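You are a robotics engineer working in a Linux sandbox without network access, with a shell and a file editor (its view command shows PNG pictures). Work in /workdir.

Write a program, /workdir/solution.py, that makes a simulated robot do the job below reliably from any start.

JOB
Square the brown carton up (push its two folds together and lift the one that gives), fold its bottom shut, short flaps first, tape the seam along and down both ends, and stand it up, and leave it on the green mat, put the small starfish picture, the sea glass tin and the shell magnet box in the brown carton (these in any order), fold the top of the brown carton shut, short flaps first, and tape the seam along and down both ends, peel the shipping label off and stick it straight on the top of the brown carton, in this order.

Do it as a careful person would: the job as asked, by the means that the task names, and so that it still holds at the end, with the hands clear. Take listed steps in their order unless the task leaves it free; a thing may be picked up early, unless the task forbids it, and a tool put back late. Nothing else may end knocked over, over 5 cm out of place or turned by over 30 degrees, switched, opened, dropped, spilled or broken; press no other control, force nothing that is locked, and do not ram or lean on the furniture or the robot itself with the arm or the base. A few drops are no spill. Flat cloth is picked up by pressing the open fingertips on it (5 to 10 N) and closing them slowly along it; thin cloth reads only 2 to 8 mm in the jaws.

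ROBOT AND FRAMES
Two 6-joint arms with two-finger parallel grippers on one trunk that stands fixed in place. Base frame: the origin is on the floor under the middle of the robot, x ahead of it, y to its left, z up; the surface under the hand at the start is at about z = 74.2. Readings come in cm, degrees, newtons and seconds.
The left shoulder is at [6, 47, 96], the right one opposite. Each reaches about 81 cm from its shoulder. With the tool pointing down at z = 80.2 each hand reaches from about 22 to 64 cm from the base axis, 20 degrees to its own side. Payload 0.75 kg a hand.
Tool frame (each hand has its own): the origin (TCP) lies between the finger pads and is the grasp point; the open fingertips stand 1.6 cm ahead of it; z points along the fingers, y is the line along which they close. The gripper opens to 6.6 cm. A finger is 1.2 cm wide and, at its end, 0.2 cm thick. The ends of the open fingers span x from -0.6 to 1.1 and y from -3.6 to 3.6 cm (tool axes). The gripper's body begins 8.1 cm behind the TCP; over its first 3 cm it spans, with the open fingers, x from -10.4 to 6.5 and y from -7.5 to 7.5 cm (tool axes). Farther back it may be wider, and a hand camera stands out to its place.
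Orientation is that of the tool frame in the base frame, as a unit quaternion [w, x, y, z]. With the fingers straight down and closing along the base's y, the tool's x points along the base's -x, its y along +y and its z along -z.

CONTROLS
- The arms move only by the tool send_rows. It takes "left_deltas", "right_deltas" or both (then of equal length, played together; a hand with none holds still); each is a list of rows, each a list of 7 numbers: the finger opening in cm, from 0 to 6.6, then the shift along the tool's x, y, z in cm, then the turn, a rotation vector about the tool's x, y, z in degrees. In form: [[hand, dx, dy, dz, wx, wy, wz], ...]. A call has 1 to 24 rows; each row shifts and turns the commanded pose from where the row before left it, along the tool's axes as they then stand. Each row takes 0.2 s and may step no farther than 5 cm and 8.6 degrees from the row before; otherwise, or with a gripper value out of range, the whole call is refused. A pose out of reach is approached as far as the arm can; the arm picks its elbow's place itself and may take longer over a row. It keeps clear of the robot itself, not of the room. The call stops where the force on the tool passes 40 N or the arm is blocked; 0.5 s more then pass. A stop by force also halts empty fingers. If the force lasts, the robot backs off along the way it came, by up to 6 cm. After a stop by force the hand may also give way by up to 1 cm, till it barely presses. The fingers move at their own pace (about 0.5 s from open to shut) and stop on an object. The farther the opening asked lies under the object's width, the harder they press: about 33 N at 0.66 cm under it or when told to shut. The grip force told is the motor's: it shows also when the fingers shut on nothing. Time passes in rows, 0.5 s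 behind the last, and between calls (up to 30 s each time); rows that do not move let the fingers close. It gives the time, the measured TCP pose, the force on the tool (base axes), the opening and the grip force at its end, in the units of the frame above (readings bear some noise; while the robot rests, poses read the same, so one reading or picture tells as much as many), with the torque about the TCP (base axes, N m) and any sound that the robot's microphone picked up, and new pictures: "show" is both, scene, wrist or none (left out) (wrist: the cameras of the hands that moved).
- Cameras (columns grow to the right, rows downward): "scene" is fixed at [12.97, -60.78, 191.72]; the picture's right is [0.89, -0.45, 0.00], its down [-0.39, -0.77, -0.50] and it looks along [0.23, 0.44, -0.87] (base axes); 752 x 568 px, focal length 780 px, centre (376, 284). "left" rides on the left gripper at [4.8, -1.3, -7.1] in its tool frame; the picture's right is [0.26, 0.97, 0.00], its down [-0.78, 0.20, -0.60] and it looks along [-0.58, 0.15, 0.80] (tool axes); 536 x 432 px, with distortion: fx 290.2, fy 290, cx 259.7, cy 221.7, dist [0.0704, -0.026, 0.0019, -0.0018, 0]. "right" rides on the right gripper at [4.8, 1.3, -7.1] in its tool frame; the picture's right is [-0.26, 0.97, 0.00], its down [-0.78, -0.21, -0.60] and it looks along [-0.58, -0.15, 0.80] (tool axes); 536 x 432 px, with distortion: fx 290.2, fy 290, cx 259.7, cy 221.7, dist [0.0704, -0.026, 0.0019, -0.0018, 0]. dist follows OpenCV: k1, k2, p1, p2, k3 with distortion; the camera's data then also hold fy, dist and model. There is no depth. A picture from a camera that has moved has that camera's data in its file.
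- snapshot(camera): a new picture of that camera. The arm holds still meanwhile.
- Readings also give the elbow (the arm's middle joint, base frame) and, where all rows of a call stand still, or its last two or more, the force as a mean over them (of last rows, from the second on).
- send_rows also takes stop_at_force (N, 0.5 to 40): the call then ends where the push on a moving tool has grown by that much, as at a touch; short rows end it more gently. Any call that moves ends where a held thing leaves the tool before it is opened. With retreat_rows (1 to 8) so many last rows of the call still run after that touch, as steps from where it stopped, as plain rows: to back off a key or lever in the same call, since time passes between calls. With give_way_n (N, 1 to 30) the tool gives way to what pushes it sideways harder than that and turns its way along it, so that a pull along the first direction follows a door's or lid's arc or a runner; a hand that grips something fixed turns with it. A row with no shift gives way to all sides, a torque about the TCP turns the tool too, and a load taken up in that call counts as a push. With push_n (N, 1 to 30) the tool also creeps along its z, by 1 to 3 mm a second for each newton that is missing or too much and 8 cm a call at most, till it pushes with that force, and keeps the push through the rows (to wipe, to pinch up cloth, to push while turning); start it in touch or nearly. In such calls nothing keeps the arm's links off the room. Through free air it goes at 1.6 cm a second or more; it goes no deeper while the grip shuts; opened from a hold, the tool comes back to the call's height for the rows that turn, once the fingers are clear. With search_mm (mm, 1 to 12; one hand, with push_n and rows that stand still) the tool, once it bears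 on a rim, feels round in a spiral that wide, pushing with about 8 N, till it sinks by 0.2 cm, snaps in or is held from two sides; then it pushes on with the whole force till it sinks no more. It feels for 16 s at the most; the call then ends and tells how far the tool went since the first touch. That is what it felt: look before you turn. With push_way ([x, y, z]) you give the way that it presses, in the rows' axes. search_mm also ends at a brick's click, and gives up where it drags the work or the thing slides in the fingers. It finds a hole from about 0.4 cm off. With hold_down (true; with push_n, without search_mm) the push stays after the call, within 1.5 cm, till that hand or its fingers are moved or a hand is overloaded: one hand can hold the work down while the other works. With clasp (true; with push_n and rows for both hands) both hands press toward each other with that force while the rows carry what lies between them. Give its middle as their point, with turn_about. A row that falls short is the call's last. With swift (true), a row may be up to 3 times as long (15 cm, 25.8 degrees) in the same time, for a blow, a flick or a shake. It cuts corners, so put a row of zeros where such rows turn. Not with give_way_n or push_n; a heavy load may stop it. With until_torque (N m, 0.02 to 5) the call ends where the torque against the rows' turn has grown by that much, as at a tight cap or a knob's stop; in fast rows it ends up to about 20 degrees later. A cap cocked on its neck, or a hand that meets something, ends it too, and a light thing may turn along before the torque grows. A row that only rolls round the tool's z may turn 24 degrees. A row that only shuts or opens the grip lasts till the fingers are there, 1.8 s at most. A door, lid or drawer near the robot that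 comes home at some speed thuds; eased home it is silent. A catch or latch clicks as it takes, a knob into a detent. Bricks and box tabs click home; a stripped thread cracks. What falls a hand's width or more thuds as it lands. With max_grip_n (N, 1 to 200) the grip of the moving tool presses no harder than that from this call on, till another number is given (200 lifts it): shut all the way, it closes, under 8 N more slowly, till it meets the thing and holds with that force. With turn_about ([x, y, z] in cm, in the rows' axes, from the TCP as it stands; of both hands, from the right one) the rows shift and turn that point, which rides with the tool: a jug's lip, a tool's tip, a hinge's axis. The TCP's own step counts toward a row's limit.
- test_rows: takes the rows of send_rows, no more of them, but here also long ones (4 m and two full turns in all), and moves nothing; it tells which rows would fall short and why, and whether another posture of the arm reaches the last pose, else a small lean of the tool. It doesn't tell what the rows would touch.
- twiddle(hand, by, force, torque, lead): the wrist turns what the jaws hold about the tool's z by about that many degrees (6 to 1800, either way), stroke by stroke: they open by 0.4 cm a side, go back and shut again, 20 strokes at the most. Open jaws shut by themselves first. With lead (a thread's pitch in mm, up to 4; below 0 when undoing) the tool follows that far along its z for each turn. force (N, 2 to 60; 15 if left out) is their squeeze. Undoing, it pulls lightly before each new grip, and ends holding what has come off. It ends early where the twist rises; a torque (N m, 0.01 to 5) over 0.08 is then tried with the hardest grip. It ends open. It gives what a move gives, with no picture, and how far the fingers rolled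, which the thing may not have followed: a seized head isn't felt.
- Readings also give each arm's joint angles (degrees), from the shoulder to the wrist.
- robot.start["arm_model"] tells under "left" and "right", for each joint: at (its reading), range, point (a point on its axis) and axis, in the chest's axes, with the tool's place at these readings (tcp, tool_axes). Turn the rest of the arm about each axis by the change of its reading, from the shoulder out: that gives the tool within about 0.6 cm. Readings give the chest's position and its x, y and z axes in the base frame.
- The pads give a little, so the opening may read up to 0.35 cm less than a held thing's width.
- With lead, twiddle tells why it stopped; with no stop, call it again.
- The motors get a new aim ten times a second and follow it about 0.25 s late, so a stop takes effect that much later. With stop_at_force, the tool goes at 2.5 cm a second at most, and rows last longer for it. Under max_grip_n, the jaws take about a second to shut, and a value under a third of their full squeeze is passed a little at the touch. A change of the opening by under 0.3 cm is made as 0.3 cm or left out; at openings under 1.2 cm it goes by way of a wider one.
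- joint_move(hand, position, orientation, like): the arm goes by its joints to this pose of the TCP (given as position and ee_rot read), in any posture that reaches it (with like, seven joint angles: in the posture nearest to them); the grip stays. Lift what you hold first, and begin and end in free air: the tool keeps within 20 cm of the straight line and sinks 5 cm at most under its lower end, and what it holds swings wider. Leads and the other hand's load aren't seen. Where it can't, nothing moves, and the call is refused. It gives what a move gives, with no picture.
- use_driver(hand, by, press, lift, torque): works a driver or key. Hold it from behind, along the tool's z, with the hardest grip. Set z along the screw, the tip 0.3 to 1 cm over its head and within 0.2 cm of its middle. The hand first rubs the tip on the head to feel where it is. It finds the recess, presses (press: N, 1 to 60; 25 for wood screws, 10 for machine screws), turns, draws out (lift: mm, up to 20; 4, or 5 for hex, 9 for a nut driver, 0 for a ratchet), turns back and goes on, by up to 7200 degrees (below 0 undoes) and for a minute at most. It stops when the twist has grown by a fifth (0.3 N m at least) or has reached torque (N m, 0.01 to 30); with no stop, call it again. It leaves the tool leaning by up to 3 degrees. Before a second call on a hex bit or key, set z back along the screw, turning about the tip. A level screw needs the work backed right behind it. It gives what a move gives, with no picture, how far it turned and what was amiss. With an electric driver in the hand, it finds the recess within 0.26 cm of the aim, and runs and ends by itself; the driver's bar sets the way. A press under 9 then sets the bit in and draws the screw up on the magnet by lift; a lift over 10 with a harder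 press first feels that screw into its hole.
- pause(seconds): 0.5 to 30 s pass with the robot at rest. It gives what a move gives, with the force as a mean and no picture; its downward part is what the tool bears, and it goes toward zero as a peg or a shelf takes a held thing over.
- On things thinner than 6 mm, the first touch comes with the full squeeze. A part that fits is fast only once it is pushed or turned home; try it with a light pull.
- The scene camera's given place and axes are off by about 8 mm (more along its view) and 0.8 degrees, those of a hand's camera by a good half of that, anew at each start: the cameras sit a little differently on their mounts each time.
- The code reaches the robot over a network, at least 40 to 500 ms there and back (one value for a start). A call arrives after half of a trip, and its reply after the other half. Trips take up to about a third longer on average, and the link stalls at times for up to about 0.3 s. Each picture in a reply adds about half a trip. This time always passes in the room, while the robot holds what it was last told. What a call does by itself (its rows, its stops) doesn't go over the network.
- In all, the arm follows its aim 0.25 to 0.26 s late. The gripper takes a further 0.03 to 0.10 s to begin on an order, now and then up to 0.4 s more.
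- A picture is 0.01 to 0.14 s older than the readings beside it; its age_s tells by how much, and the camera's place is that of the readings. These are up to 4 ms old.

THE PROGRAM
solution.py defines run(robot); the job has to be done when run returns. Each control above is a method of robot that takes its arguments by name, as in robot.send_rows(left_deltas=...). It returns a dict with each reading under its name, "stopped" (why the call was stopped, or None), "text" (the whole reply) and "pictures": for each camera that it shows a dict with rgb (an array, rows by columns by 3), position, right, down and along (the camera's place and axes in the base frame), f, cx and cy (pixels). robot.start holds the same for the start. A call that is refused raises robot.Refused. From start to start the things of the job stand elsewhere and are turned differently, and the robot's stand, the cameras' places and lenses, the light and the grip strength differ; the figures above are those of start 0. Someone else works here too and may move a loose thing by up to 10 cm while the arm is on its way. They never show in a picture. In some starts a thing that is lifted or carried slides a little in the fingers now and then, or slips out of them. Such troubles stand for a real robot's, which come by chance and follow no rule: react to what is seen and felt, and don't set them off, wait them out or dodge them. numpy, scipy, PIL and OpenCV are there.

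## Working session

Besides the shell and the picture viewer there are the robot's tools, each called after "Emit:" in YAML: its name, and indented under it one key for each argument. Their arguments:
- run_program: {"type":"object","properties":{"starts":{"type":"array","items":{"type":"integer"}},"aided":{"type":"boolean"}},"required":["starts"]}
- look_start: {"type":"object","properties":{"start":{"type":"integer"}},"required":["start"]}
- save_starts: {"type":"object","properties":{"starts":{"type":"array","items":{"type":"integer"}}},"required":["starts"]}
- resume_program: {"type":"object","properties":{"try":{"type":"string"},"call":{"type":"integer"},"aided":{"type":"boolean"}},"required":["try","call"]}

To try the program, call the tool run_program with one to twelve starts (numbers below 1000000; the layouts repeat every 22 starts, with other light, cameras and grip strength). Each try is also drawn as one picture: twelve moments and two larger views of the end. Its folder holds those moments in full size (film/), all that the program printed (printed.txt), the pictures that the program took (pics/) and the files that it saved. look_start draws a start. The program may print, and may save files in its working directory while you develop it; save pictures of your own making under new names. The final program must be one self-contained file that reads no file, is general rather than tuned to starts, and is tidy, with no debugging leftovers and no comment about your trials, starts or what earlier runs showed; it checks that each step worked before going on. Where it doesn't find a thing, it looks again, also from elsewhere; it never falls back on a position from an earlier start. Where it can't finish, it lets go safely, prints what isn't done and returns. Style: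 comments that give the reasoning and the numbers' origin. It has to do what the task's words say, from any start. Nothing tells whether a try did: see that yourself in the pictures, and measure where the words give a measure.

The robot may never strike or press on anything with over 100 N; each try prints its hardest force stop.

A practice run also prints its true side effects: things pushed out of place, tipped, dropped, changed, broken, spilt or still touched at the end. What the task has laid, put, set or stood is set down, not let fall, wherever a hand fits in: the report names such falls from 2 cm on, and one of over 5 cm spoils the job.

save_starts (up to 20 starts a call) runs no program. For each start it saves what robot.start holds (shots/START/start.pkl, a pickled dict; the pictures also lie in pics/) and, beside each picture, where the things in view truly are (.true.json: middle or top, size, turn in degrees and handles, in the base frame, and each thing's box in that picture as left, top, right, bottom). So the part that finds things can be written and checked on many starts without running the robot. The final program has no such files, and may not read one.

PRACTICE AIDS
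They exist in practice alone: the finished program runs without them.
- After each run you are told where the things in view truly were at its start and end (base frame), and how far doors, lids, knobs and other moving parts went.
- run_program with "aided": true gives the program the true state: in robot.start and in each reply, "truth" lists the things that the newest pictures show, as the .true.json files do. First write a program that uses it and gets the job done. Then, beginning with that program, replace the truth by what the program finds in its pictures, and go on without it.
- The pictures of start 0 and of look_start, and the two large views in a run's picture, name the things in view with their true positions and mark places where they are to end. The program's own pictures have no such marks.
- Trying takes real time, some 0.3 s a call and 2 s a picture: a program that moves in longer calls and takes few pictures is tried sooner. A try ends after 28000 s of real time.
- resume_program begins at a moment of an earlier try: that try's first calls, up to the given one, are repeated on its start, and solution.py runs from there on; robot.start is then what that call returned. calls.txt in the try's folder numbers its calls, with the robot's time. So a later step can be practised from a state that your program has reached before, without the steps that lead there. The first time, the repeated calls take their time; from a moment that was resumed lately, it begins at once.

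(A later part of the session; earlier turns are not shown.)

View /workdir/tmp/m.png

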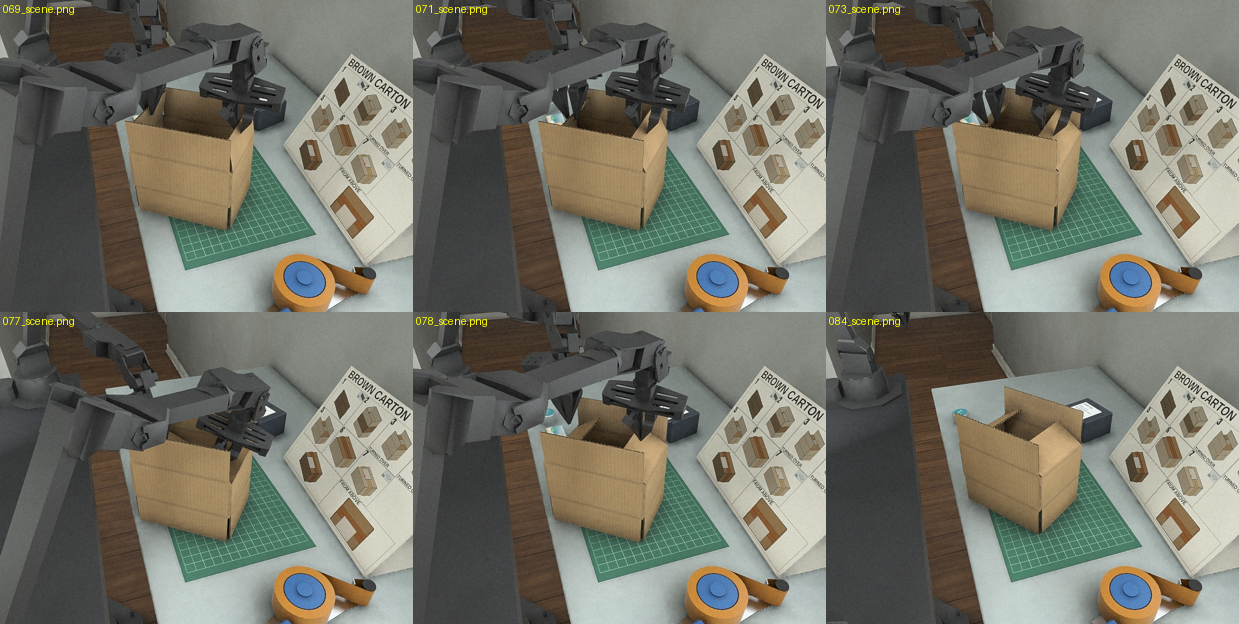

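```bash
cd /workdir && ls -la . dev src && cat src/a_geom.py
```

```text
.:
total 68
drwxr-xr-x 10 agent agent  4096 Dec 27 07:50 .
drwxr-xr-x 22 root  root   4096 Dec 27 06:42 ..
drwxr-xr-x  2 agent agent  4096 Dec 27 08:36 __pycache__
drwxr-xr-x  2 agent agent  4096 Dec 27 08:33 dev
drwxr-xr-x  2 agent agent  4096 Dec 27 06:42 pics
drwxr-xr-x 28 agent agent  4096 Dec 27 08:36 runs
drwxr-xr-x 22 agent agent  4096 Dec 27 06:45 shots
-rw-r--r--  1 agent agent 22511 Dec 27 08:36 solution.py
drwxr-xr-x  2 agent agent  4096 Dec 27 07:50 src
drwxr-xr-x  3 agent agent  4096 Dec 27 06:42 start0
drwxr-xr-x  2 agent agent  4096 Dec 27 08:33 tmp

dev:
total 100
drwxr-xr-x  2 agent agent  4096 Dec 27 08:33 .
drwxr-xr-x 10 agent agent  4096 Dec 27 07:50 ..
-rw-r--r--  1 agent agent  2397 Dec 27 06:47 base0.py
-rw-r--r--  1 agent agent  1054 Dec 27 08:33 dry.py
-rw-r--r--  1 agent agent  1161 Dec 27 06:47 e1.py
-rw-r--r--  1 agent agent  1112 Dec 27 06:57 e2.py
-rw-r--r--  1 agent agent   715 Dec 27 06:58 e3.py
-rw-r--r--  1 agent agent  1057 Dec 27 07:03 e4.py
-rw-r--r--  1 agent agent  1070 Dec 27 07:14 e5.py
-rw-r--r--  1 agent agent   901 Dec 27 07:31 e6.py
-rw-r--r--  1 agent agent  1297 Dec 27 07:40 e7.py
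-rw-r--r--  1 agent agent   975 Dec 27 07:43 e8.py
-rw-r--r--  1 agent agent  3293 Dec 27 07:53 harness.py
-rw-r--r--  1 agent agent   816 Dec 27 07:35 ikgun.py
-rw-r--r--  1 agent agent  1336 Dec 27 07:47 jfit.py
-rwxr-xr-x  1 agent agent   227 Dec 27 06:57 lg.sh
-rw-r--r--  1 agent agent 13551 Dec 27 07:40 lib.py
-rwxr-xr-x  1 agent agent   135 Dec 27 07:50 mk.sh
-rw-r--r--  1 agent agent   671 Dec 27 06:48 mont.py
-rw-r--r--  1 agent agent  2753 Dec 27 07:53 x0.py
-rw-r--r--  1 agent agent    95 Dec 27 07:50 x1.py
-rw-r--r--  1 agent agent  1026 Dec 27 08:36 x2.py

src:
total 28
drwxr-xr-x  2 agent agent  4096 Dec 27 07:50 .
drwxr-xr-x 10 agent agent  4096 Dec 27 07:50 ..
-rw-r--r--  1 agent agent  2251 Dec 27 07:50 a_geom.py
-rw-r--r--  1 agent agent 13188 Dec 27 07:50 b_arm.py
import numpy as np
import cv2
from scipy.optimize import least_squares
from scipy.spatial.transform import Rotation

# ----------------------------------------------------------------------------
# Geometry.  Lengths are in cm, angles in degrees, poses are 4 x 4 matrices.
# ----------------------------------------------------------------------------
X, Y, Z = np.eye(3)
inv = np.linalg.inv
norm = np.linalg.norm


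class Trouble(Exception):
    """A step did not work."""


def vec(*a):
    return np.array(a, float)


def unit(v):
    return np.asarray(v, float) / norm(v)


def cos(deg):
    return np.cos(np.radians(deg))


def sin(deg):
    return np.sin(np.radians(deg))


def wrap(deg, period=360):
    return (deg + period / 2) % period - period / 2


def heading(v):
    return np.degrees(np.arctan2(v[1], v[0]))


def rot(axis, deg):
    return rot_exp(unit(axis) * deg)


def rot_exp(w):
    return cv2.Rodrigues(np.radians(np.asarray(w, float)))[0]


def rot_log(R):
    return np.degrees(Rotation.from_matrix(R).as_rotvec())


def axes(z, x=None, y=None):
    """The rotation with this z axis and with x (or y) as near to the given one as can be."""
    z = unit(z)
    x = unit(np.cross(y, z)) if x is None else unit(x - z * (x @ z))
    return np.column_stack([x, np.cross(z, x), z])


def pose(p=(0, 0, 0), R=np.eye(3)):
    M = np.eye(4)
    M[:3, :3], M[:3, 3] = R, p
    return M


def place(M, p):
    return np.asarray(p, float) @ M[:3, :3].T + M[:3, 3]


def shifted(M, d):
    return pose(M[:3, 3] + d, M[:3, :3])


def blend(A, B, t):
    return pose(A[:3, 3] * (1 - t) + B[:3, 3] * t, A[:3, :3] @ rot_exp(rot_log(A[:3, :3].T @ B[:3, :3]) * t))


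def steps_between(A, B, step, turn):
    far, angle = norm(A[:3, 3] - B[:3, 3]), norm(rot_log(A[:3, :3].T @ B[:3, :3]))
    return int(max(1, np.ceil(far / step), np.ceil(angle / turn)))


def densify(paths, step, turn):
    """Fill in poses along paths of equal length, which stay in time with each other."""
    out = [[] for _ in paths]
    for i in range(len(paths[0]) - 1):
        n = max(steps_between(p[i], p[i + 1], step, turn) for p in paths)
        for o, p in zip(out, paths):
            o += [blend(p[i], p[i + 1], k / n) for k in range(1, n + 1)]
    return out
```

```bash
cd /workdir && cat src/b_arm.py
```

```text
# ----------------------------------------------------------------------------
# The arms: kinematics, collision model and a planner for moves in free air.
# Link lengths and ranges are those of robot.start["arm_model"].
# ----------------------------------------------------------------------------
TABLE = 74.0
LINKS = (((0, 0, 0), Z), ((0, 0, 0), Y), ((6, 0, 30), Y), ((0, 0, 20), Z), ((0, 0, 10), Y), ((0, 0, 10.5), Z))
LOW, HIGH = vec(-175, -104, 2, -175, -105, -175), vec(175, 70, 178, 175, 126, 175)
SWEEP = vec(1, 1, 0.8, 0.35, 0.4, 0.25)  # about the cm that the hand sweeps for a degree of each joint
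TIP = vec(0.25, 0, 1.6)  # middle of the fingertips, tool frame
PLINTH = (pose((-10, 0, 70)), vec(26, 70, 14))  # the robot's own platform


def tip_at(p, R):
    return pose(p - R @ TIP, R)


class Arm:
    def __init__(self, name):
        self.name = name
        self.side = 1 if name == "left" else -1
        self.shoulder = vec(6, 47 * self.side, 96)
        self.signs = vec(-1, 1, 1, -1, 1, -1) if name == "left" else np.ones(6)
        self.q = self.q_read = self.read = self.sent = self.force = None
        self.width = self.grip = 6.6
        self.lean, self.trim = np.zeros(6), np.zeros(6)  # see command()
        self.load = np.zeros((0, 4))  # what the hand holds, as balls in the tool frame

    def take_reading(self, reply):
        w, x, y, z = reply[self.name + "_ee_rot"]
        self.read = pose(reply[self.name + "_position"], Rotation.from_quat([x, y, z, w]).as_matrix())
        self.q_read = np.delete(np.array(reply[self.name + "_joint angles"], float), 2)  # the third never turns
        self.force = np.array(reply[self.name + "_wrist_force"], float)
        self.width = reply[self.name + "_gripper_width"]

    @property
    def aim(self):
        return self.fk(self.q)

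    def frames(self, Q):
        """Origins and axes of the six joints and of the tool, for each row of joint angles."""
        A = np.radians(np.atleast_2d(Q) * self.signs)
        p, R, out = np.tile(self.shoulder, (len(A), 1)), np.tile(np.eye(3), (len(A), 1, 1)), []
        for k, (offset, axis) in enumerate(LINKS):
            p = p + R @ vec(*offset)
            R = R @ Rotation.from_rotvec(A[:, k:k + 1] * axis).as_matrix()
            out.append((p, R))
        return out + [(p + 9.5 * R[:, :, 2], R)]

    def fk(self, q):
        p, R = self.frames(q)[-1]
        return pose(p[0], R[0])

    def ik(self, M):
        """Both elbow-up solutions (wrist flipped or not), and the reach that is left over."""
        w = M[:3, 3] - 20 * M[:3, 2] - self.shoulder
        upper, fore, kink = np.hypot(6, 30), 30.0, heading((30, 6))
        d = np.clip(norm(w), 5, upper + fore - 1e-3)
        waist = heading(w)
        bend = np.degrees(np.arccos((d * d - upper ** 2 - fore ** 2) / (2 * upper * fore)))
        lift = np.degrees(np.arccos((d * d + upper ** 2 - fore ** 2) / (2 * upper * d)))
        shoulder, elbow = heading((w[2], norm(w[:2]))) - lift - kink, bend + kink
        W = (rot(Z, waist) @ rot(Y, shoulder + elbow)).T @ M[:3, :3]
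        a, b, c = heading(W[:2, 2]), np.degrees(np.arccos(np.clip(W[2, 2], -1, 1))), heading((-W[2, 0], W[2, 1]))
        wrists = ((a, b, c), (wrap(a + 180), -b, wrap(c + 180)))
        return [vec(waist, shoulder, elbow, *t) * self.signs for t in wrists], upper + fore - norm(w)

    def follow(self, q, path):
        """Joint angles along the path, from q on, and their least margin to a limit in degrees."""
        Q, margin = [], np.inf
        for M in path:
            options, spare = self.ik(M)
            q = min((q + wrap(s - q) for s in options), key=lambda s: np.abs(s - q).sum())
            margin = min(margin, (q - LOW).min(), (HIGH - q).min(), 5 * spare)
            Q.append(q)
        return np.array(Q), margin

    def posture(self, path):
        """The wrist posture in which to begin a path so that all of it is in range, and its margin."""
        dense = [path[0]] + densify([path], 3, 6)[0]
        options = [(q, self.follow(q, dense)[1]) for q in self.ik(path[0])[0]]
        return max(options, key=lambda o: 100 * min(o[1], 8) - np.abs((o[0] - self.q) * SWEEP).sum())

    def command(self, q):
        """The pose to send so that the joints come to rest at q.

        Each joint stays behind its command by its friction, on the side that it last moved to, and
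        the shoulder also sags with the arm's weight.  The figures are a fit to the joint readings
        after free moves; uncorrected they come to 2 cm at full reach.  trim holds the remainder.
        """
        self.lean = np.clip(self.lean + (q - self.q) / 0.2, -1, 1)
        self.q = q
        f = self.frames(q)
        out = [(f[k][0][0] - self.shoulder) @ f[0][1][0, :, 0] for k in (2, 4, 6)]
        weight = vec(0.091, 0.1, 0.042) @ out  # N m at the shoulder, from elbow, wrist and tool
        friction = vec(0.12, 0.52 + 0.055 * weight, 0.36, 0.18, 0.2, 0.2)
        sag = vec(0, 0.145 * weight - 0.45, 0.1, 0, 0, 0)
        return self.fk(q + self.lean * friction - sag + self.trim)

    def balls(self, Q):
        """Centres and radii of balls that cover fingers, gripper, cameras, load and links."""
        w = self.grip / 2
        hand = [(x, s * (w + y), z, r) for s in (-1, 1)
                for x, y, z, r in ((0.25, 0.2, 1, 0.7), (0, 0.7, -1.5, 1.2), (0, 1.3, -5, 2))]
        hand += [(0, y, -10.3, 2.6) for y in (-5, 0, 5)]
        hand += [(-7.6, 0, -10.6, 3.2), (-4, 0, -12, 2.5), (4.8, 0, -8.8, 2.4), (0, 0, -14.5, 3.6), (0, 0, -20, 4)]
        hand = np.vstack([hand, self.load])
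        f = self.frames(Q)
        centres, radii = [f[6][0][:, None] + np.einsum("nij,kj->nki", f[6][1], hand[:, :3])], list(hand[:, 3])
        for a, b, shares, r in ((2, 4, (0, 0.2, 0.4, 0.6, 0.8), 4), (1, 2, (0.4, 0.7), 5)):
            centres.append(np.stack([f[a][0] * (1 - t) + f[b][0] * t for t in shares], 1))
            radii += [r] * len(shares)
        return np.concatenate(centres, 1), np.array(radii)

    def clearance(self, Q, boxes, other=None):
        """Free space round the arm for each row of joint angles; boxes are (pose, half sizes)."""
        P, r = self.balls(Q)
        free = (P[..., 2] - TABLE - r).min(1)
        for M, half in [PLINTH] + boxes:
            e = np.abs((P - M[:3, 3]) @ M[:3, :3]) - half
            free = np.minimum(free, (norm(np.maximum(e, 0), axis=-1) + np.minimum(e.max(-1), 0) - r).min(1))
        if other:
            C, s = other.balls(other.q_read)
            free = np.minimum(free, (norm(P[:, :, None] - C[0], axis=-1) - r[:, None] - s).min((1, 2)) - 1.5)
        return free


def joint_line(corners, step):
    out = [corners[0][None]]
    for a, b in zip(corners, corners[1:]):
        out.append(np.linspace(a, b, int(np.abs((b - a) * SWEEP).sum() / step) + 2)[1:])
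    return np.vstack(out)


def plan(start, goal, clearance, margin=3.0):
    """Corners of a short joint path that keeps the margin, except close to its two ends."""
    ends = clearance(np.array([start, goal]))

    def is_free(corners):
        Q = joint_line(corners, 3)
        allowed = [c - 0.3 + 0.12 * np.abs((Q - q) * SWEEP).sum(1) for c, q in zip(ends, (start, goal))]
        return (clearance(Q) >= np.minimum(margin, np.minimum(*allowed))).all()

    if is_free([start, goal]):
        return [start, goal]
    rng = np.random.default_rng(0)
    for spread in (6, 12, 24, 48):
        detours = []
        for k in range(300):
            shares = [rng.uniform(0.2, 0.8)] if k % 2 else [rng.uniform(0, 0.3), rng.uniform(0.7, 1)]
            aside = spread * (rng.normal(size=6) / np.sqrt(SWEEP) - vec(0, 1, 0, 0, 0, 0))  # upward, on average
            vias = [start + (goal - start) * t + aside + rng.normal(size=6) * spread / 2 for t in shares]
            detours.append([start] + [np.clip(q, LOW + 8, HIGH - 8) for q in vias] + [goal])
        for corners in sorted(detours, key=lambda c: norm(np.diff(c, axis=0) * SWEEP, axis=1).sum()):
            if is_free(corners):
                return corners
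    raise Trouble("no free way for the arm")


class Mover:
    """Moves both arms to poses in the base frame."""

    def __init__(self, robot):
        self.robot = robot
        self.left, self.right = self.arms = Arm("left"), Arm("right")
        self.take(robot.start)
        for arm in self.arms:
            arm.q = arm.q_read

    def take(self, reply):
        self.reply = reply
        for arm in self.arms:
            arm.take_reading(reply)

    def other(self, arm):
        return self.left if arm is self.right else self.right

    def obstacles(self):
        return []

    def anchor(self, arm):
        """Rows are relative, so the commanded pose has to be known: a joint move in place sets it."""
        arm.q, arm.trim = arm.q_read, np.zeros(6)
        arm.sent = arm.command(arm.q)
        x, y, z, w = Rotation.from_matrix(arm.sent[:3, :3]).as_quat().tolist()
        self.take(self.robot.joint_move(hand=arm.name, position=arm.sent[:3, 3].tolist(), orientation=[w, x, y, z],
                                        like=np.insert(arm.q, 2, 0).tolist()))

    def play(self, tracks, **options):
        """Play joint paths of equal length, {arm: rows of joint angles}."""
        arms, done, count = list(tracks), 0, len(next(iter(tracks.values())))
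        while done < count:
            rows, index = {arm: [] for arm in arms}, []
            for k in range(done, count):
                if len(index) > 21:  # a call takes 24 rows, and a step may have to be split in three
                    break
                split = densify([[arm.sent, arm.command(tracks[arm][k])] for arm in arms], 4.9, 8.4)
                for arm, poses in zip(arms, split):
                    for M in poses:
                        D, arm.sent = inv(arm.sent) @ M, M
                        rows[arm].append([float(arm.grip), *D[:3, 3].tolist(), *rot_log(D[:3, :3]).tolist()])
                index += [k] * len(split[0])
            self.take(self.robot.send_rows(**{arm.name + "_deltas": rows[arm] for arm in arms}, **options))
            done, stopped = index[-1] + 1, self.reply["stopped"]
            if stopped:
                for arm in arms:
                    arm.q, arm.sent = arm.q_read, arm.read
                if "held thing left" not in stopped:
                    raise Trouble("the arm was stopped: " + stopped)
                # That stop also comes when card slips out from between open fingers; the steps check their holds.
                done = int(np.argmin(sum(np.abs((tracks[arm][:done] - arm.q) * SWEEP).sum(1) for arm in arms))) + 1
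                done = min(max(done, index[0] + 1), count - 1) if index[0] < count - 1 else count
            elif "out of reach" in self.reply["text"]:
                for arm in arms:
                    self.anchor(arm)
                raise Trouble("a pose was out of reach")

    def go(self, paths, step=2.0, turn=6.0, **options):
        """Straight moves through {arm: pose or list of poses}; step and turn are those of one row."""
        lists = [[arm.aim] + (p if isinstance(p, list) else [p]) for arm, p in paths.items()]
        tracks = {}
        for arm, path in zip(paths, densify(lists, step, turn)):
            tracks[arm], margin = arm.follow(arm.q, path)
            if margin < 0:
                raise Trouble("the path is out of the %s arm's range" % arm.name)
        self.play(tracks, **options)

    def nudge(self, arm, d, step=1.0):
        self.go({arm: shifted(arm.aim, d)}, step)

    def settle(self, *arms, within=0.2):
        """In free air: take out what the readings show to be left of the lag."""
        for _ in range(3):
            off = [arm for arm in arms if norm(arm.read[:3, 3] - arm.aim[:3, 3]) > within]
            if not off:
                break
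            for arm in off:
                miss = arm.q - arm.q_read
                arm.trim = np.clip(arm.trim + miss, -3, 3)
                arm.lean = np.clip(arm.lean + miss / 0.4, -1, 1)
            self.play({arm: [arm.q] * 2 for arm in off})

    def set_grip(self, width, *arms, **options):
        for arm in arms:
            arm.grip = width
        self.play({arm: np.array([arm.q] * 3) for arm in arms}, **options)

    def travel(self, arm, goal, then=(), grip=None):
        """Go round all obstacles to joint angles, or to a pose in a posture that suits the poses to come."""
        if goal.ndim == 2:
            goal, margin = arm.posture([goal] + list(then))
            if margin < 0:
                raise Trouble("the path is out of the %s arm's range" % arm.name)
        arm.grip, boxes = arm.grip if grip is None else grip, self.obstacles()
        Q = joint_line(plan(arm.q, goal, lambda Q: arm.clearance(Q, boxes, self.other(arm))), 0.6)
        p, R = arm.frames(Q)[-1]
        keep = [0]
        for k in range(1, len(Q) - 1):
            last = keep[-1]
            turned = np.trace(R[last].T @ R[k + 1]) < 1 + 2 * cos(7.3)
            if turned or norm(p[k + 1] - p[last]) > 3.5 or np.abs(Q[k + 1] - Q[last]).max() > 9:
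                keep.append(k)
        arm.trim = arm.trim / 2
        self.play({arm: Q[keep[1:] + [len(Q) - 1]]})
```

```bash
cd /workdir && cat dev/harness.py dev/x0.py dev/x1.py dev/x2.py dev/mk.sh dev/dry.py dev/lg.sh dev/mont.py
```

```text
# ======================= DEV HARNESS =======================
import pickle, time, traceback
np.set_printoptions(precision=2, suppress=True, linewidth=200)
def log(*a):
    with open('log.txt','a') as f: print(*a,file=f)
class Spy:
    def __init__(s,robot,n=0):
        s._r=robot; s.start=robot.start; s.Refused=robot.Refused; s.n=n; s.tr={}; s.job=None; s.verbose=True; s.watch=('brown carton',); s.seen(robot.start)
    def seen(s,o):
        s.fresh={t['name'].replace('brown carton ',''):t for t in o.get('truth',[])}; s.tr.update(s.fresh)
    def line(s):
        o=s.fresh
        m=('    ',' '.join(''.join(w[0] for w in n.split()[:2])+':%.0f'%t['now'] for n,t in sorted(o.items()) if 'now' in t and abs(t['now'])>1.5 and n not in('right wall','back wall')),[(n,t['centre'],t['yaw'],t['tilt']) for n,t in o.items() if n in s.watch])
        if m!=s.__dict__.get('last'): log(*m)
        s.last=m
    def __getattr__(s,name):
        def call(**kw):
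            o=getattr(s._r,name)(**kw); s.n+=1; s.seen(o)
            for l in o['text'].split('\n'):
                if l and not l.startswith(('left_','right_','chest','time','left joints','right joints','taken','stopped','stops so far')): log(s.n,'!!',l[:220])
            if o.get('stopped'): log(s.n,'STOP',o['stopped'][:130])
            if s.verbose and name=='send_rows' and not s.__dict__.get('quiet'):
                out=''
                for a in s.job.arms:
                    if a.name+'_deltas' in kw:
                        p=vec(*o[a.name+'_position']); out+=' %s%s e%s F%s g%.1f'%(a.name[0],np.round(p,1),np.round(p-a.aim[:3,3],1),np.round(o[a.name+'_wrist_force']).astype(int),o[a.name+'_gripper_width'])
                log(s.n,out)
            if s.fresh and s.verbose: s.line()
            return o
        return call
def ckpt(j,name):
    d={k:v for k,v in j.__dict__.items() if k not in('robot','reply')}
    pickle.dump((j.robot.n,j.robot.tr,flat(d,j)),open('ck_%s.pkl'%name,'wb')); log('== ckpt',name,'call',j.robot.n)
def flat(v,j):
    if isinstance(v,dict): return {k:flat(x,j) for k,x in v.items()}
    if isinstance(v,(list,tuple)): return type(v)(flat(x,j) for x in v)
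    if hasattr(v,'__dict__') and type(v).__name__ in globals(): return {'__cls':type(v).__name__,'__id':id(v),**flat(v.__dict__,j)}
    return v
def unflat(v,seen):
    if isinstance(v,dict) and '__cls' in v:
        if v['__id'] not in seen:
            o=seen[v['__id']]=object.__new__(globals()[v['__cls']]); o.__dict__.update({k:unflat(x,seen) for k,x in v.items() if not k.startswith('__')})
        return seen[v['__id']]
    if isinstance(v,dict): return {k:unflat(x,seen) for k,x in v.items()}
    if isinstance(v,(list,tuple)): return type(v)(unflat(x,seen) for x in v)
    return v
def begin(robot,cls,tr=None,name=None):
    spy=Spy(robot); j=cls(spy); spy.job=j
    if tr:
        spy.n,t,d=pickle.load(open('/workdir/runs/%s/ck_%s.pkl'%(tr,name),'rb')); spy.tr={**t,**spy.tr}; j.__dict__.update(unflat(d,{}))
    return j
def snap(j,c='scene'): return j.robot.snapshot(camera=c)

def hush(f):
    def g(s,*a,**k):
        q=s.robot.__dict__.get('quiet'); s.robot.quiet=True
        try: return f(s,*a,**k)
        finally: s.robot.quiet=q
    return g
Mover.travel=hush(Mover.travel); Mover.settle=hush(Mover.settle)
PARK=vec(-60,-15,125,0,55,0)
class Job(Mover):
    boxes=[]
    def obstacles(s): return s.boxes
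def square(j):
    L,R=j.arms; tr=j.robot.tr
    c=tr['brown carton']; C=pose([*c['centre'][:2],74.2],rot(Z,c['yaw'])); u,v=C[:3,0],C[:3,1]
    P=lambda *a: place(C,vec(*a))
    Rt=lambda t: axes(-Z*cos(t)+u*sin(t),x=-v)
    tip=lambda a: place(inv(C),place(a.read,TIP))
    j.travel(L,tip_at(P(-12,0,3),Rt(45)),grip=0); j.travel(R,tip_at(P(27.3,0,3),Rt(-45)),grip=0); j.settle(L,R)
    j.go({L:tip_at(P(-11.7,0,-0.3),Rt(45)),R:tip_at(P(27,0,0.5),Rt(-45))},0.5); j.settle(R); log(tip(L),tip(R))
    j.go({L:tip_at(P(-9.8,0,-0.3),Rt(45)),R:tip_at(P(23.5,0,0.6),Rt(-45))},0.4); log(tip(L),tip(R))
    j.go({R:tip_at(P(23.3,0,3),Rt(-45))},0.4,show='scene'); log(tip(L),tip(R))
    arc=lambda a,r: tip_at(P(11+r*cos(a),0,r*sin(a)),Rt(-45))
    j.go({R:[arc(20,13.5),arc(30,14.2)],L:[tip_at(P(-10.6,0,-0.1),Rt(45))]*2},0.7,show='scene')
    j.go({R:[arc(a,14.6) for a in (45,60,75,92)]},0.7,show='scene'); log(tip(L),tip(R))
    ckpt(j,'square')
    Lp=lambda be: tip_at(P(11-21.9*cos(be),0,21.9*sin(be)+0.3),Rt(45+be/4)); Rp=lambda be: tip_at(P(10.7,0,15),Rt(-45-be/4))
    bs=(6,12,20,28,36,42); j.go({L:[Lp(b) for b in bs],R:[Rp(b) for b in bs]},0.7,show='scene')
    bs=(30,15,5,0); j.go({L:[Lp(b) for b in bs],R:[Rp(b) for b in bs]},0.7,show='scene')
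    j.go({R:shifted(R.aim,u*4+Z*0.3)},0.6); j.go({R:shifted(R.aim,u*6+Z*4),L:shifted(L.aim,-u*4+Z*6)},1.5,show='scene')
    ckpt(j,'over')
def flip(j,W=(40,-8),hd=145):
    L,R=j.arms; tr=j.robot.tr
    c=tr['brown carton']; C=pose([*c['centre'][:2],74.2],rot(Z,c['yaw'])); u,v=C[:3,0],C[:3,1]
    bw=place(inv(C),tr['back wall']['centre']); P=lambda *a: place(C,vec(*a))
    j.boxes=[(C@pose([2.6,0,7.4]),vec(13.8,12.2,7.5))]; j.travel(R,PARK)
    Rg=max([axes(rot(Z,-30)@v,y=s*Z) for s in (1,-1)],key=lambda R:R[:,0]@u)
    G=pose(P(bw[0]-3,-10.3,bw[2]),Rg)
    mid=pose(P(bw[0]/2,0,7.7),C[:3,:3]); H=inv(mid)@G
    end=pose([*W,74.2+12.1],rot(Z,hd-180)@rot(X,-90))
    path=[shifted(blend(mid,end,t),Z*h)@H for t,h in ((0,7),(0.2,11),(0.4,11),(0.6,10),(0.8,8),(1,5))]
    j.travel(L,shifted(G,-v*5),then=[G]+path,grip=4); j.settle(L)
    j.go({L:G},1); j.set_grip(0,L,show='scene')
    j.go({L:path[:2]},2,5,show='scene'); j.go({L:path[2:]},2,5,show='scene'); j.settle(L)
    j.go({L:shifted(end,-Z*0.2)@H},0.6,show='scene'); j.set_grip(4,L); j.go({L:L.aim@pose([0,0,-6])},show='scene')
    j.boxes=[(end,vec(13.8,12.2,7.5))]; j.travel(L,PARK); snap(j); ckpt(j,'flip')
def upright(j,th=None):
    tr=j.robot.tr; c=tr['brown carton']; th=th or tr['left wall']['now']
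    u=rot(Z,c['yaw'])@X; w=np.cross(Z,u); d=u*cos(th)+w*sin(th); n=u*sin(th)-w*cos(th)
    return vec(*c['centre'])+7.6*d+Z*4.8,u,w,d,n
def run(robot):
    j=begin(robot,Job)
    for a in j.arms: j.anchor(a)
    square(j); flip(j)
def run(robot):
    j=begin(robot,Job,'021_start7','flip'); L,R=j.arms
    O,u,w,d,n=upright(j)
    def P(arm,a,n=u,r=5.3,up=0):
        s=arm.side; h=O-s*u*11-Z*0.4; m=n*s; ww=np.cross(Z,n)
        t=np.interp(a,(0,60,135),(3,8,18)); side=-s*np.interp(a,(0,90),(20,10))
        z=-Z*cos(t)+m*sin(t)+ww*sin(side)
        back=np.interp(a,(0,45,70,90),(0,-0.5,0.3,0.5))
        return tip_at(h+(Z*cos(a)+m*sin(a))*r+(Z*sin(a)-m*cos(a))*back+Z*up,axes(z,x=s*ww))
    for arm in j.arms: j.travel(arm,P(arm,0,n,up=4),then=[P(arm,a) for a in (0,45,90,135)],grip=4)
    j.settle(L,R); j.go({a:P(a,0,n) for a in j.arms},1); j.set_grip(0,L,R,max_grip_n=10); snap(j)
    j.go({a:P(a,0,rot(Z,2)@u) for a in j.arms},1,2,show='both')
    for a in (12,25,40,55,70,90,110,125,140):
        j.go({arm:[P(arm,a-7),P(arm,a)] for arm in j.arms},0.7,show='both' if a in(25,55,90,140) else 'none')
    j.go({arm:[P(arm,a) for a in (110,90,60,30)] for arm in j.arms},1,show='both')
    j.travel(R,PARK); j.travel(L,PARK); snap(j); ckpt(j,'short')
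#!/bin/bash
cd /workdir; cat src/a_geom.py src/b_arm.py dev/harness.py dev/x0.py "$@" > solution.py; python3 -m py_compile solution.py
import runpy,pickle,sys,os,numpy as np
os.chdir('/workdir/tmp'); open('log.txt','w')
S=runpy.run_path('/workdir/solution.py'); g=S['run'].__globals__
class Fake:
    Refused=KeyError
    def __init__(s): 
        s.start=pickle.load(open('/workdir/shots/7/start.pkl','rb')); import json
        s.start['truth']=[] if len(sys.argv)<2 else json.load(open('/workdir/shots/7/pics/000_scene.true.json'))['things']
    def __getattr__(s,n):
        def f(**k):
            o=dict(s.start); o['text']=''; o['truth']=[]
            for a in J[0].arms:
                M=a.aim; x,y,z,w=g['Rotation'].from_matrix(M[:3,:3]).as_quat()
                o[a.name+'_position']=M[:3,3]; o[a.name+'_ee_rot']=[w,x,y,z]; o[a.name+'_joint angles']=np.insert(a.q,2,0); o[a.name+'_gripper_width']=a.grip
            return o
        return f
J=[]; b=g['begin']
def begin(*a,**k): J.append(b(*a,**k)); return J[0]
g['begin']=begin
try: S['run'](Fake()); print('dry ok')
except Exception:
    import traceback; print(''.join(traceback.format_exc().splitlines(True)[3:])[-900:])
#!/bin/bash
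# compact log of the latest run (or given)
D=${1:-$(ls -d runs/*/ | tail -1)}
sed "s/\[('brown carton', /C/; s/('blue tape gun', /G/; s/'//g; s/: /:/g; s/, /,/g; s/  */ /g; s/\[ /[/g" $D/log.txt | cut -c1-${W:-170}
import sys,numpy as np
from PIL import Image,ImageDraw
# mont.py out cols scale files...
out,cols,sc=sys.argv[1],int(sys.argv[2]),float(sys.argv[3])
ims=[]
for f in sys.argv[4:]:
    crop=None
    if '@' in f: f,c=f.split('@'); crop=tuple(int(v) for v in c.split(','))
    im=Image.open(f).convert('RGB')
    if crop: im=im.crop(crop)
    im=im.resize((int(im.width*sc),int(im.height*sc)),Image.BICUBIC); ImageDraw.Draw(im).text((3,3),f.split('/')[-1],fill=(255,255,0)); ims.append(im)
w=max(i.width for i in ims); h=max(i.height for i in ims)
M=Image.new('RGB',(w*cols,h*((len(ims)+cols-1)//cols)))
for k,i in enumerate(ims): M.paste(i,(k%cols*w,k//cols*h))
M.save(out)
```

View /workdir/start0/pics/000_scene.png

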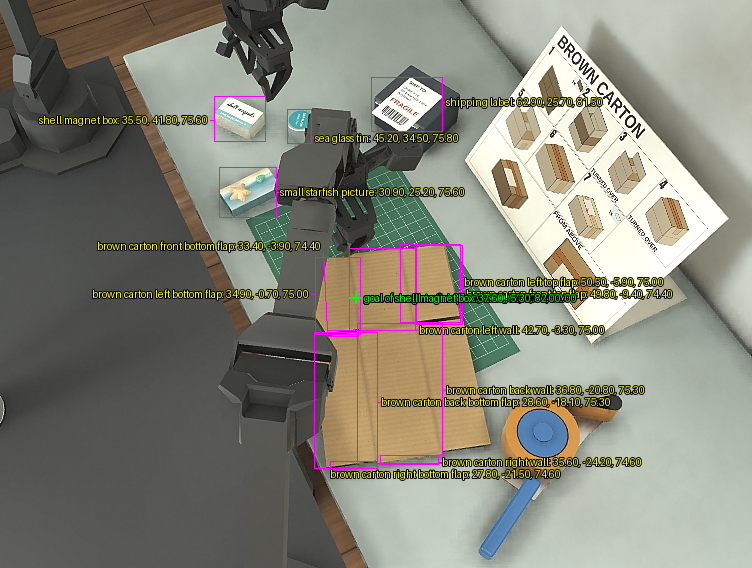

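```bash
cd /workdir && ls runs runs/026_start7 runs/026_start7/pics && dev/lg.sh runs/026_start7 && cat runs/026_start7/calls.txt | tail -30 && cat dev/lib.py | sed -n 1,200p | grep -n "class Cam" -A45
```

```text
runs:
002_start1
003_start0
004_start7
005_start7
006_start7
007_start7
008_start7
009_start7
010_start7
011_start7
012_start7
013_start7
014_start7
015_start7
016_start7
017_start7
018_start7
019_start7
020_start0
020_start7
021_start7
022_start7
023_start7
024_start7
025_start7
026_start7

runs/026_start7:
calls.txt
ck_short.pkl
film
film.png
log.txt
pics
printed.txt
solution.py

runs/026_start7/pics:
053_scene.json
053_scene.png
066_scene.json
066_scene.png
067_left.json
067_left.png
067_right.json
067_right.png
067_scene.json
067_scene.png
069_left.json
069_left.png
069_right.json
069_right.png
069_scene.json
069_scene.png
071_left.json
071_left.png
071_right.json
071_right.png
071_scene.json
071_scene.png
073_left.json
073_left.png
073_right.json
073_right.png
073_scene.json
073_scene.png
077_left.json
077_left.png
077_right.json
077_right.png
077_scene.json
077_scene.png
078_left.json
078_left.png
078_right.json
078_right.png
078_scene.json
078_scene.png
084_scene.json
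084_scene.png
 lw:78 C[34.5,-13.5,86.6],-37.0,90)]
45 l[31.7 -1.7 98. ] e[0.1 -0. 0.1] F[5 -6 2] g4.0 r[48.9 -15.3 98.5] e[0. 0.1 0.6] F[0 0 2] g4.0
46 l[31.6 -1.6 98.1] e[-0. 0.1 0.2] F[2 -3 1] g0.3 r[49. -15.5 98.2] e[0.1 -0.1 0.3] F[-2 -2 0] g0.3
 lb:-2 lw:77 C[34.7,-13.9,86.6],-37.0,90)]
48 l[31.5 -1.6 98. ] e[-0.1 0.1 0.1] F[3 -5 1] g0.3 r[49.2 -15.6 98.5] e[0.2 -0.1 0.6] F[-2 -3 0] g0.3
 lb:-2 lw:90 C[36.1,-15.1,86.7],-37.0,90)]
49 l[32. -2.3 98.1] e[-0.5 0.1 0.3] F[-5 4 0] g0.4 r[48.8 -15.4 98.2] e[0.8 -0.7 0.4] F[3 -3 0] g0.4
 lb:4 lw:86 rb:5 C[35.6,-15.0,86.6],-36.0,90)]
50 l[32.6 -3.2 98. ] e[-0.9 -0. 0.7] F[-8 7 2] g0.8 r[48.5 -15.2 98.1] e[1.5 -1.2 0.8] F[7 -5 3] g0.6
 lb:12 lw:86 rb:10 C[35.6,-15.2,86.6],-36.0,90)]
51 l[33.5 -4.1 97.7] e[-0.9 -0.2 1.3] F[-8 7 5] g1.4 r[47.5 -14.4 97.8] e[1.4 -1.3 1.4] F[7 -5 7] g1.1
 ft:2 lb:24 lw:85 rb:22 C[35.6,-15.3,86.6],-36.0,90)]
52 l[34.2 -4.6 97.3] e[-0.7 -0.2 1.8] F[-7 6 9] g1.8 r[47.2 -13.9 97.6] e[1.6 -1.2 2.1] F[3 -7 11] g1.4
 lb:34 lw:85 rb:28 C[35.7,-15.2,86.6],-36.0,90)]
53 l[34.8 -4.9 97. ] e[-0.4 -0.3 2.3] F[-3 2 12] g2.1 r[46.5 -13.1 97. ] e[1.2 -0.6 2.3] F[0 -5 12] g1.9
 bt:2 lb:41 lw:85 rb:40 C[35.7,-15.1,86.6],-36.0,90)]
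54 l[35.3 -5.1 96.5] e[-0.1 -0.2 3.4] F[-1 -2 14] g2.4 r[46.2 -12.5 96.5] e[1.1 -0.3 3.4] F[-2 -4 18] g2.2
 bb:-2 bt:4 fb:-2 ft:-2 lb:50 lw:85 rb:49 C[35.9,-14.9,86.6],-36.0,90)]
55 STOP stopped in row 3 (right hand):the held thing left the tool; the commanded pose is now the measured one
55 l[35.7 -5.1 95.3] e[0.4 -0.3 4.1] F[1 -2 5] g2.4 r[45.5 -12.2 91.8] e[0.3 0.1 0.6] F[2 2 4] g0.0
 bt:5 ft:-2 lb:67 lw:88 rb:106 C[35.8,-14.8,86.6],-37.0,90)]
56 l[35.4 -4.9 93.7] e[0.1 -0.2 2.5] F[0 1 4] g1.1 r[45.3 -12.2 91.9] e[0. 0.1 0.7] F[-1 0 1] g0.0
 bt:2 lb:83 lw:88 rb:103 C[35.6,-14.8,86.6],-37.0,90)]
57 l[35.3 -4.7 92.8] e[0.5 -0.3 2.9] F[5 -7 4] g0.0 r[45.6 -12.2 91.8] e[-0.1 0.5 1.9] F[-4 -1 3] g0.0
 bb:-2 bt:3 lb:91 lw:87 rb:104 C[35.8,-14.8,86.6],-37.0,90)]
58 l[34.8 -4.1 91.1] e[0.7 -0.2 2.3] F[5 -8 3] g0.0 r[46.2 -12.4 91. ] e[-0.3 0.9 2.2] F[-5 -1 2] g0.0
 bt:3 lb:113 lw:88 rb:114 C[35.8,-14.7,86.6],-37.0,90)]
59 l[34. -3.3 98.5] e[0.1 0.1 1.4] F[4 -6 1] g0.0 r[46.8 -13.5 98.4] e[0.1 0.1 1.4] F[3 3 1] g0.0
 lb:58 lw:87 rb:63 C[35.9,-14.9,86.6],-37.0,90)]
 C[35.5,-9.6,86.6],-52.0,90)]
== ckpt short call 64
35 89.8 s send_rows
36 93.8 s send_rows
37 94.0 s snapshot
38 99.3 s send_rows
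39 101.6 s send_rows
40 106.8 s send_rows
41 107.8 s send_rows
42 108.9 s send_rows
43 110.0 s send_rows
44 111.0 s send_rows
45 112.7 s send_rows
46 116.7 s send_rows
47 116.8 s snapshot
48 119.3 s send_rows
49 121.5 s send_rows
50 123.3 s send_rows
51 125.4 s send_rows
52 127.0 s send_rows
53 128.9 s send_rows
54 130.6 s send_rows
55 133.9 s send_rows
56 135.3 s send_rows
57 136.5 s send_rows
58 137.8 s send_rows
59 140.9 s send_rows
60 146.3 s send_rows
61 147.9 s send_rows
62 153.0 s send_rows
63 155.7 s send_rows
64 155.9 s snapshot
54:class Cam:
55-    def __init__(s,d,M=None):
56-        s.img=d.get('rgb'); s.f=V(d['f'],d.get('fy',d['f'])); s.c=V(d['cx'],d['cy'])
57-        s.k=np.array(d.get('dist',[0,0,0,0,0]),float)
58-        R=Rot.from_matrix(np.column_stack([d['right'],d['down'],d['along']])).as_matrix()
59-        s.M=T(d['position'],R) if M is None else M
60-    def px(s,P,M=None):
61-        M=s.M if M is None else M
62-        c=(np.asarray(P,float)-M[:3,3])@M[:3,:3]
63-        z=np.maximum(c[...,2],1e-3); x=np.clip(c[...,0]/z,-1.6,1.6); y=np.clip(c[...,1]/z,-1.4,1.4); r=x*x+y*y; k=s.k
64-        g=1+k[0]*r+k[1]*r*r+k[4]*r**3
65-        return np.stack([x*g+2*k[2]*x*y+k[3]*(r+2*x*x),y*g+k[2]*(r+2*y*y)+2*k[3]*x*y],-1)*s.f+s.c
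66-    def ray(s,uv):
67-        uv=np.asarray(uv,float); K=np.array([[s.f[0],0,s.c[0]],[0,s.f[1],s.c[1]],[0,0,1]])
68-        n=cv2.undistortPoints(uv.reshape(-1,1,2),K,s.k).reshape(uv.shape)
69-        return np.concatenate([n,np.ones(uv.shape[:-1]+(1,))],-1)@s.M[:3,:3].T
70-    def at_z(s,uv,z):
71-        d=s.ray(uv); return s.M[:3,3]+d*((z-s.M[2,3])/d[...,2:])
72-    def top(s,x0,x1,y0,y1,z,res=0.1):
73-        xs=np.arange(x1,x0,-res); ys=np.arange(y1,y0,-res)
74-        P=np.stack(np.broadcast_arrays(xs[:,None],ys[None,:],z),-1); uv=s.px(P).astype(np.float32)
75-        return cv2.remap(s.img,uv[...,0],uv[...,1],cv2.INTER_CUBIC)
76-def loadcam(f):
77-    d=json.load(open(f+'.json')); d['rgb']=cv2.imread(f+'.png')[:,:,::-1].copy(); return Cam(d)
78-def mix(A,B,t): return T(A[:3,3]*(1-t)+B[:3,3]*t,A[:3,:3]@rotv(logR(A[:3,:3].T@B[:3,:3])*t))
79-def gap(A,B): return np.linalg.norm(A[:3,3]-B[:3,3]),np.linalg.norm(logR(A[:3,:3].T@B[:3,:3]))
80-LOG=[]
81-def log(*a):
82-    with open('log.txt','a') as f: print(*a,file=f)
83-class Bot:
84-    watch=('brown carton',)
85-    def __init__(s,robot):
86-        s.r=robot; s.o=robot.start; s.n=0
87-        s.cmd={h:s.pose(h) for h in HANDS}
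88-        s.g={h:(6.6 if s.o[h+'_gripper_width']>6.4 else 0.) for h in HANDS}
89-        s.tr={}; s.note(s.o)
90-    def note(s,o):
91-        s.o=o
92-        for t in o.get('truth',[]): s.tr[t['name'].replace('brown carton ','')]=t
93-        for l in o['text'].split('\n'):
94-            if not l.startswith(('left_','right_','chest','time','left joints','right joints','taken','stopped','stops so far')): log('!!',l[:250])
95-        LOG.append({k:v for k,v in o.items() if k!='pictures'}|{'cmd':dict(s.cmd),'cams':list(o.get('pictures',{}))})
96-        pickle.dump(LOG,open('log.pkl','wb'))
97-    def pose(s,h): return T(s.o[h+'_position'],quat2R(s.o[h+'_ee_rot']))
98-    def q(s,h): return q6(s.o[h+'_joint angles'])
99-    def say(s,hs,tag=''):
```

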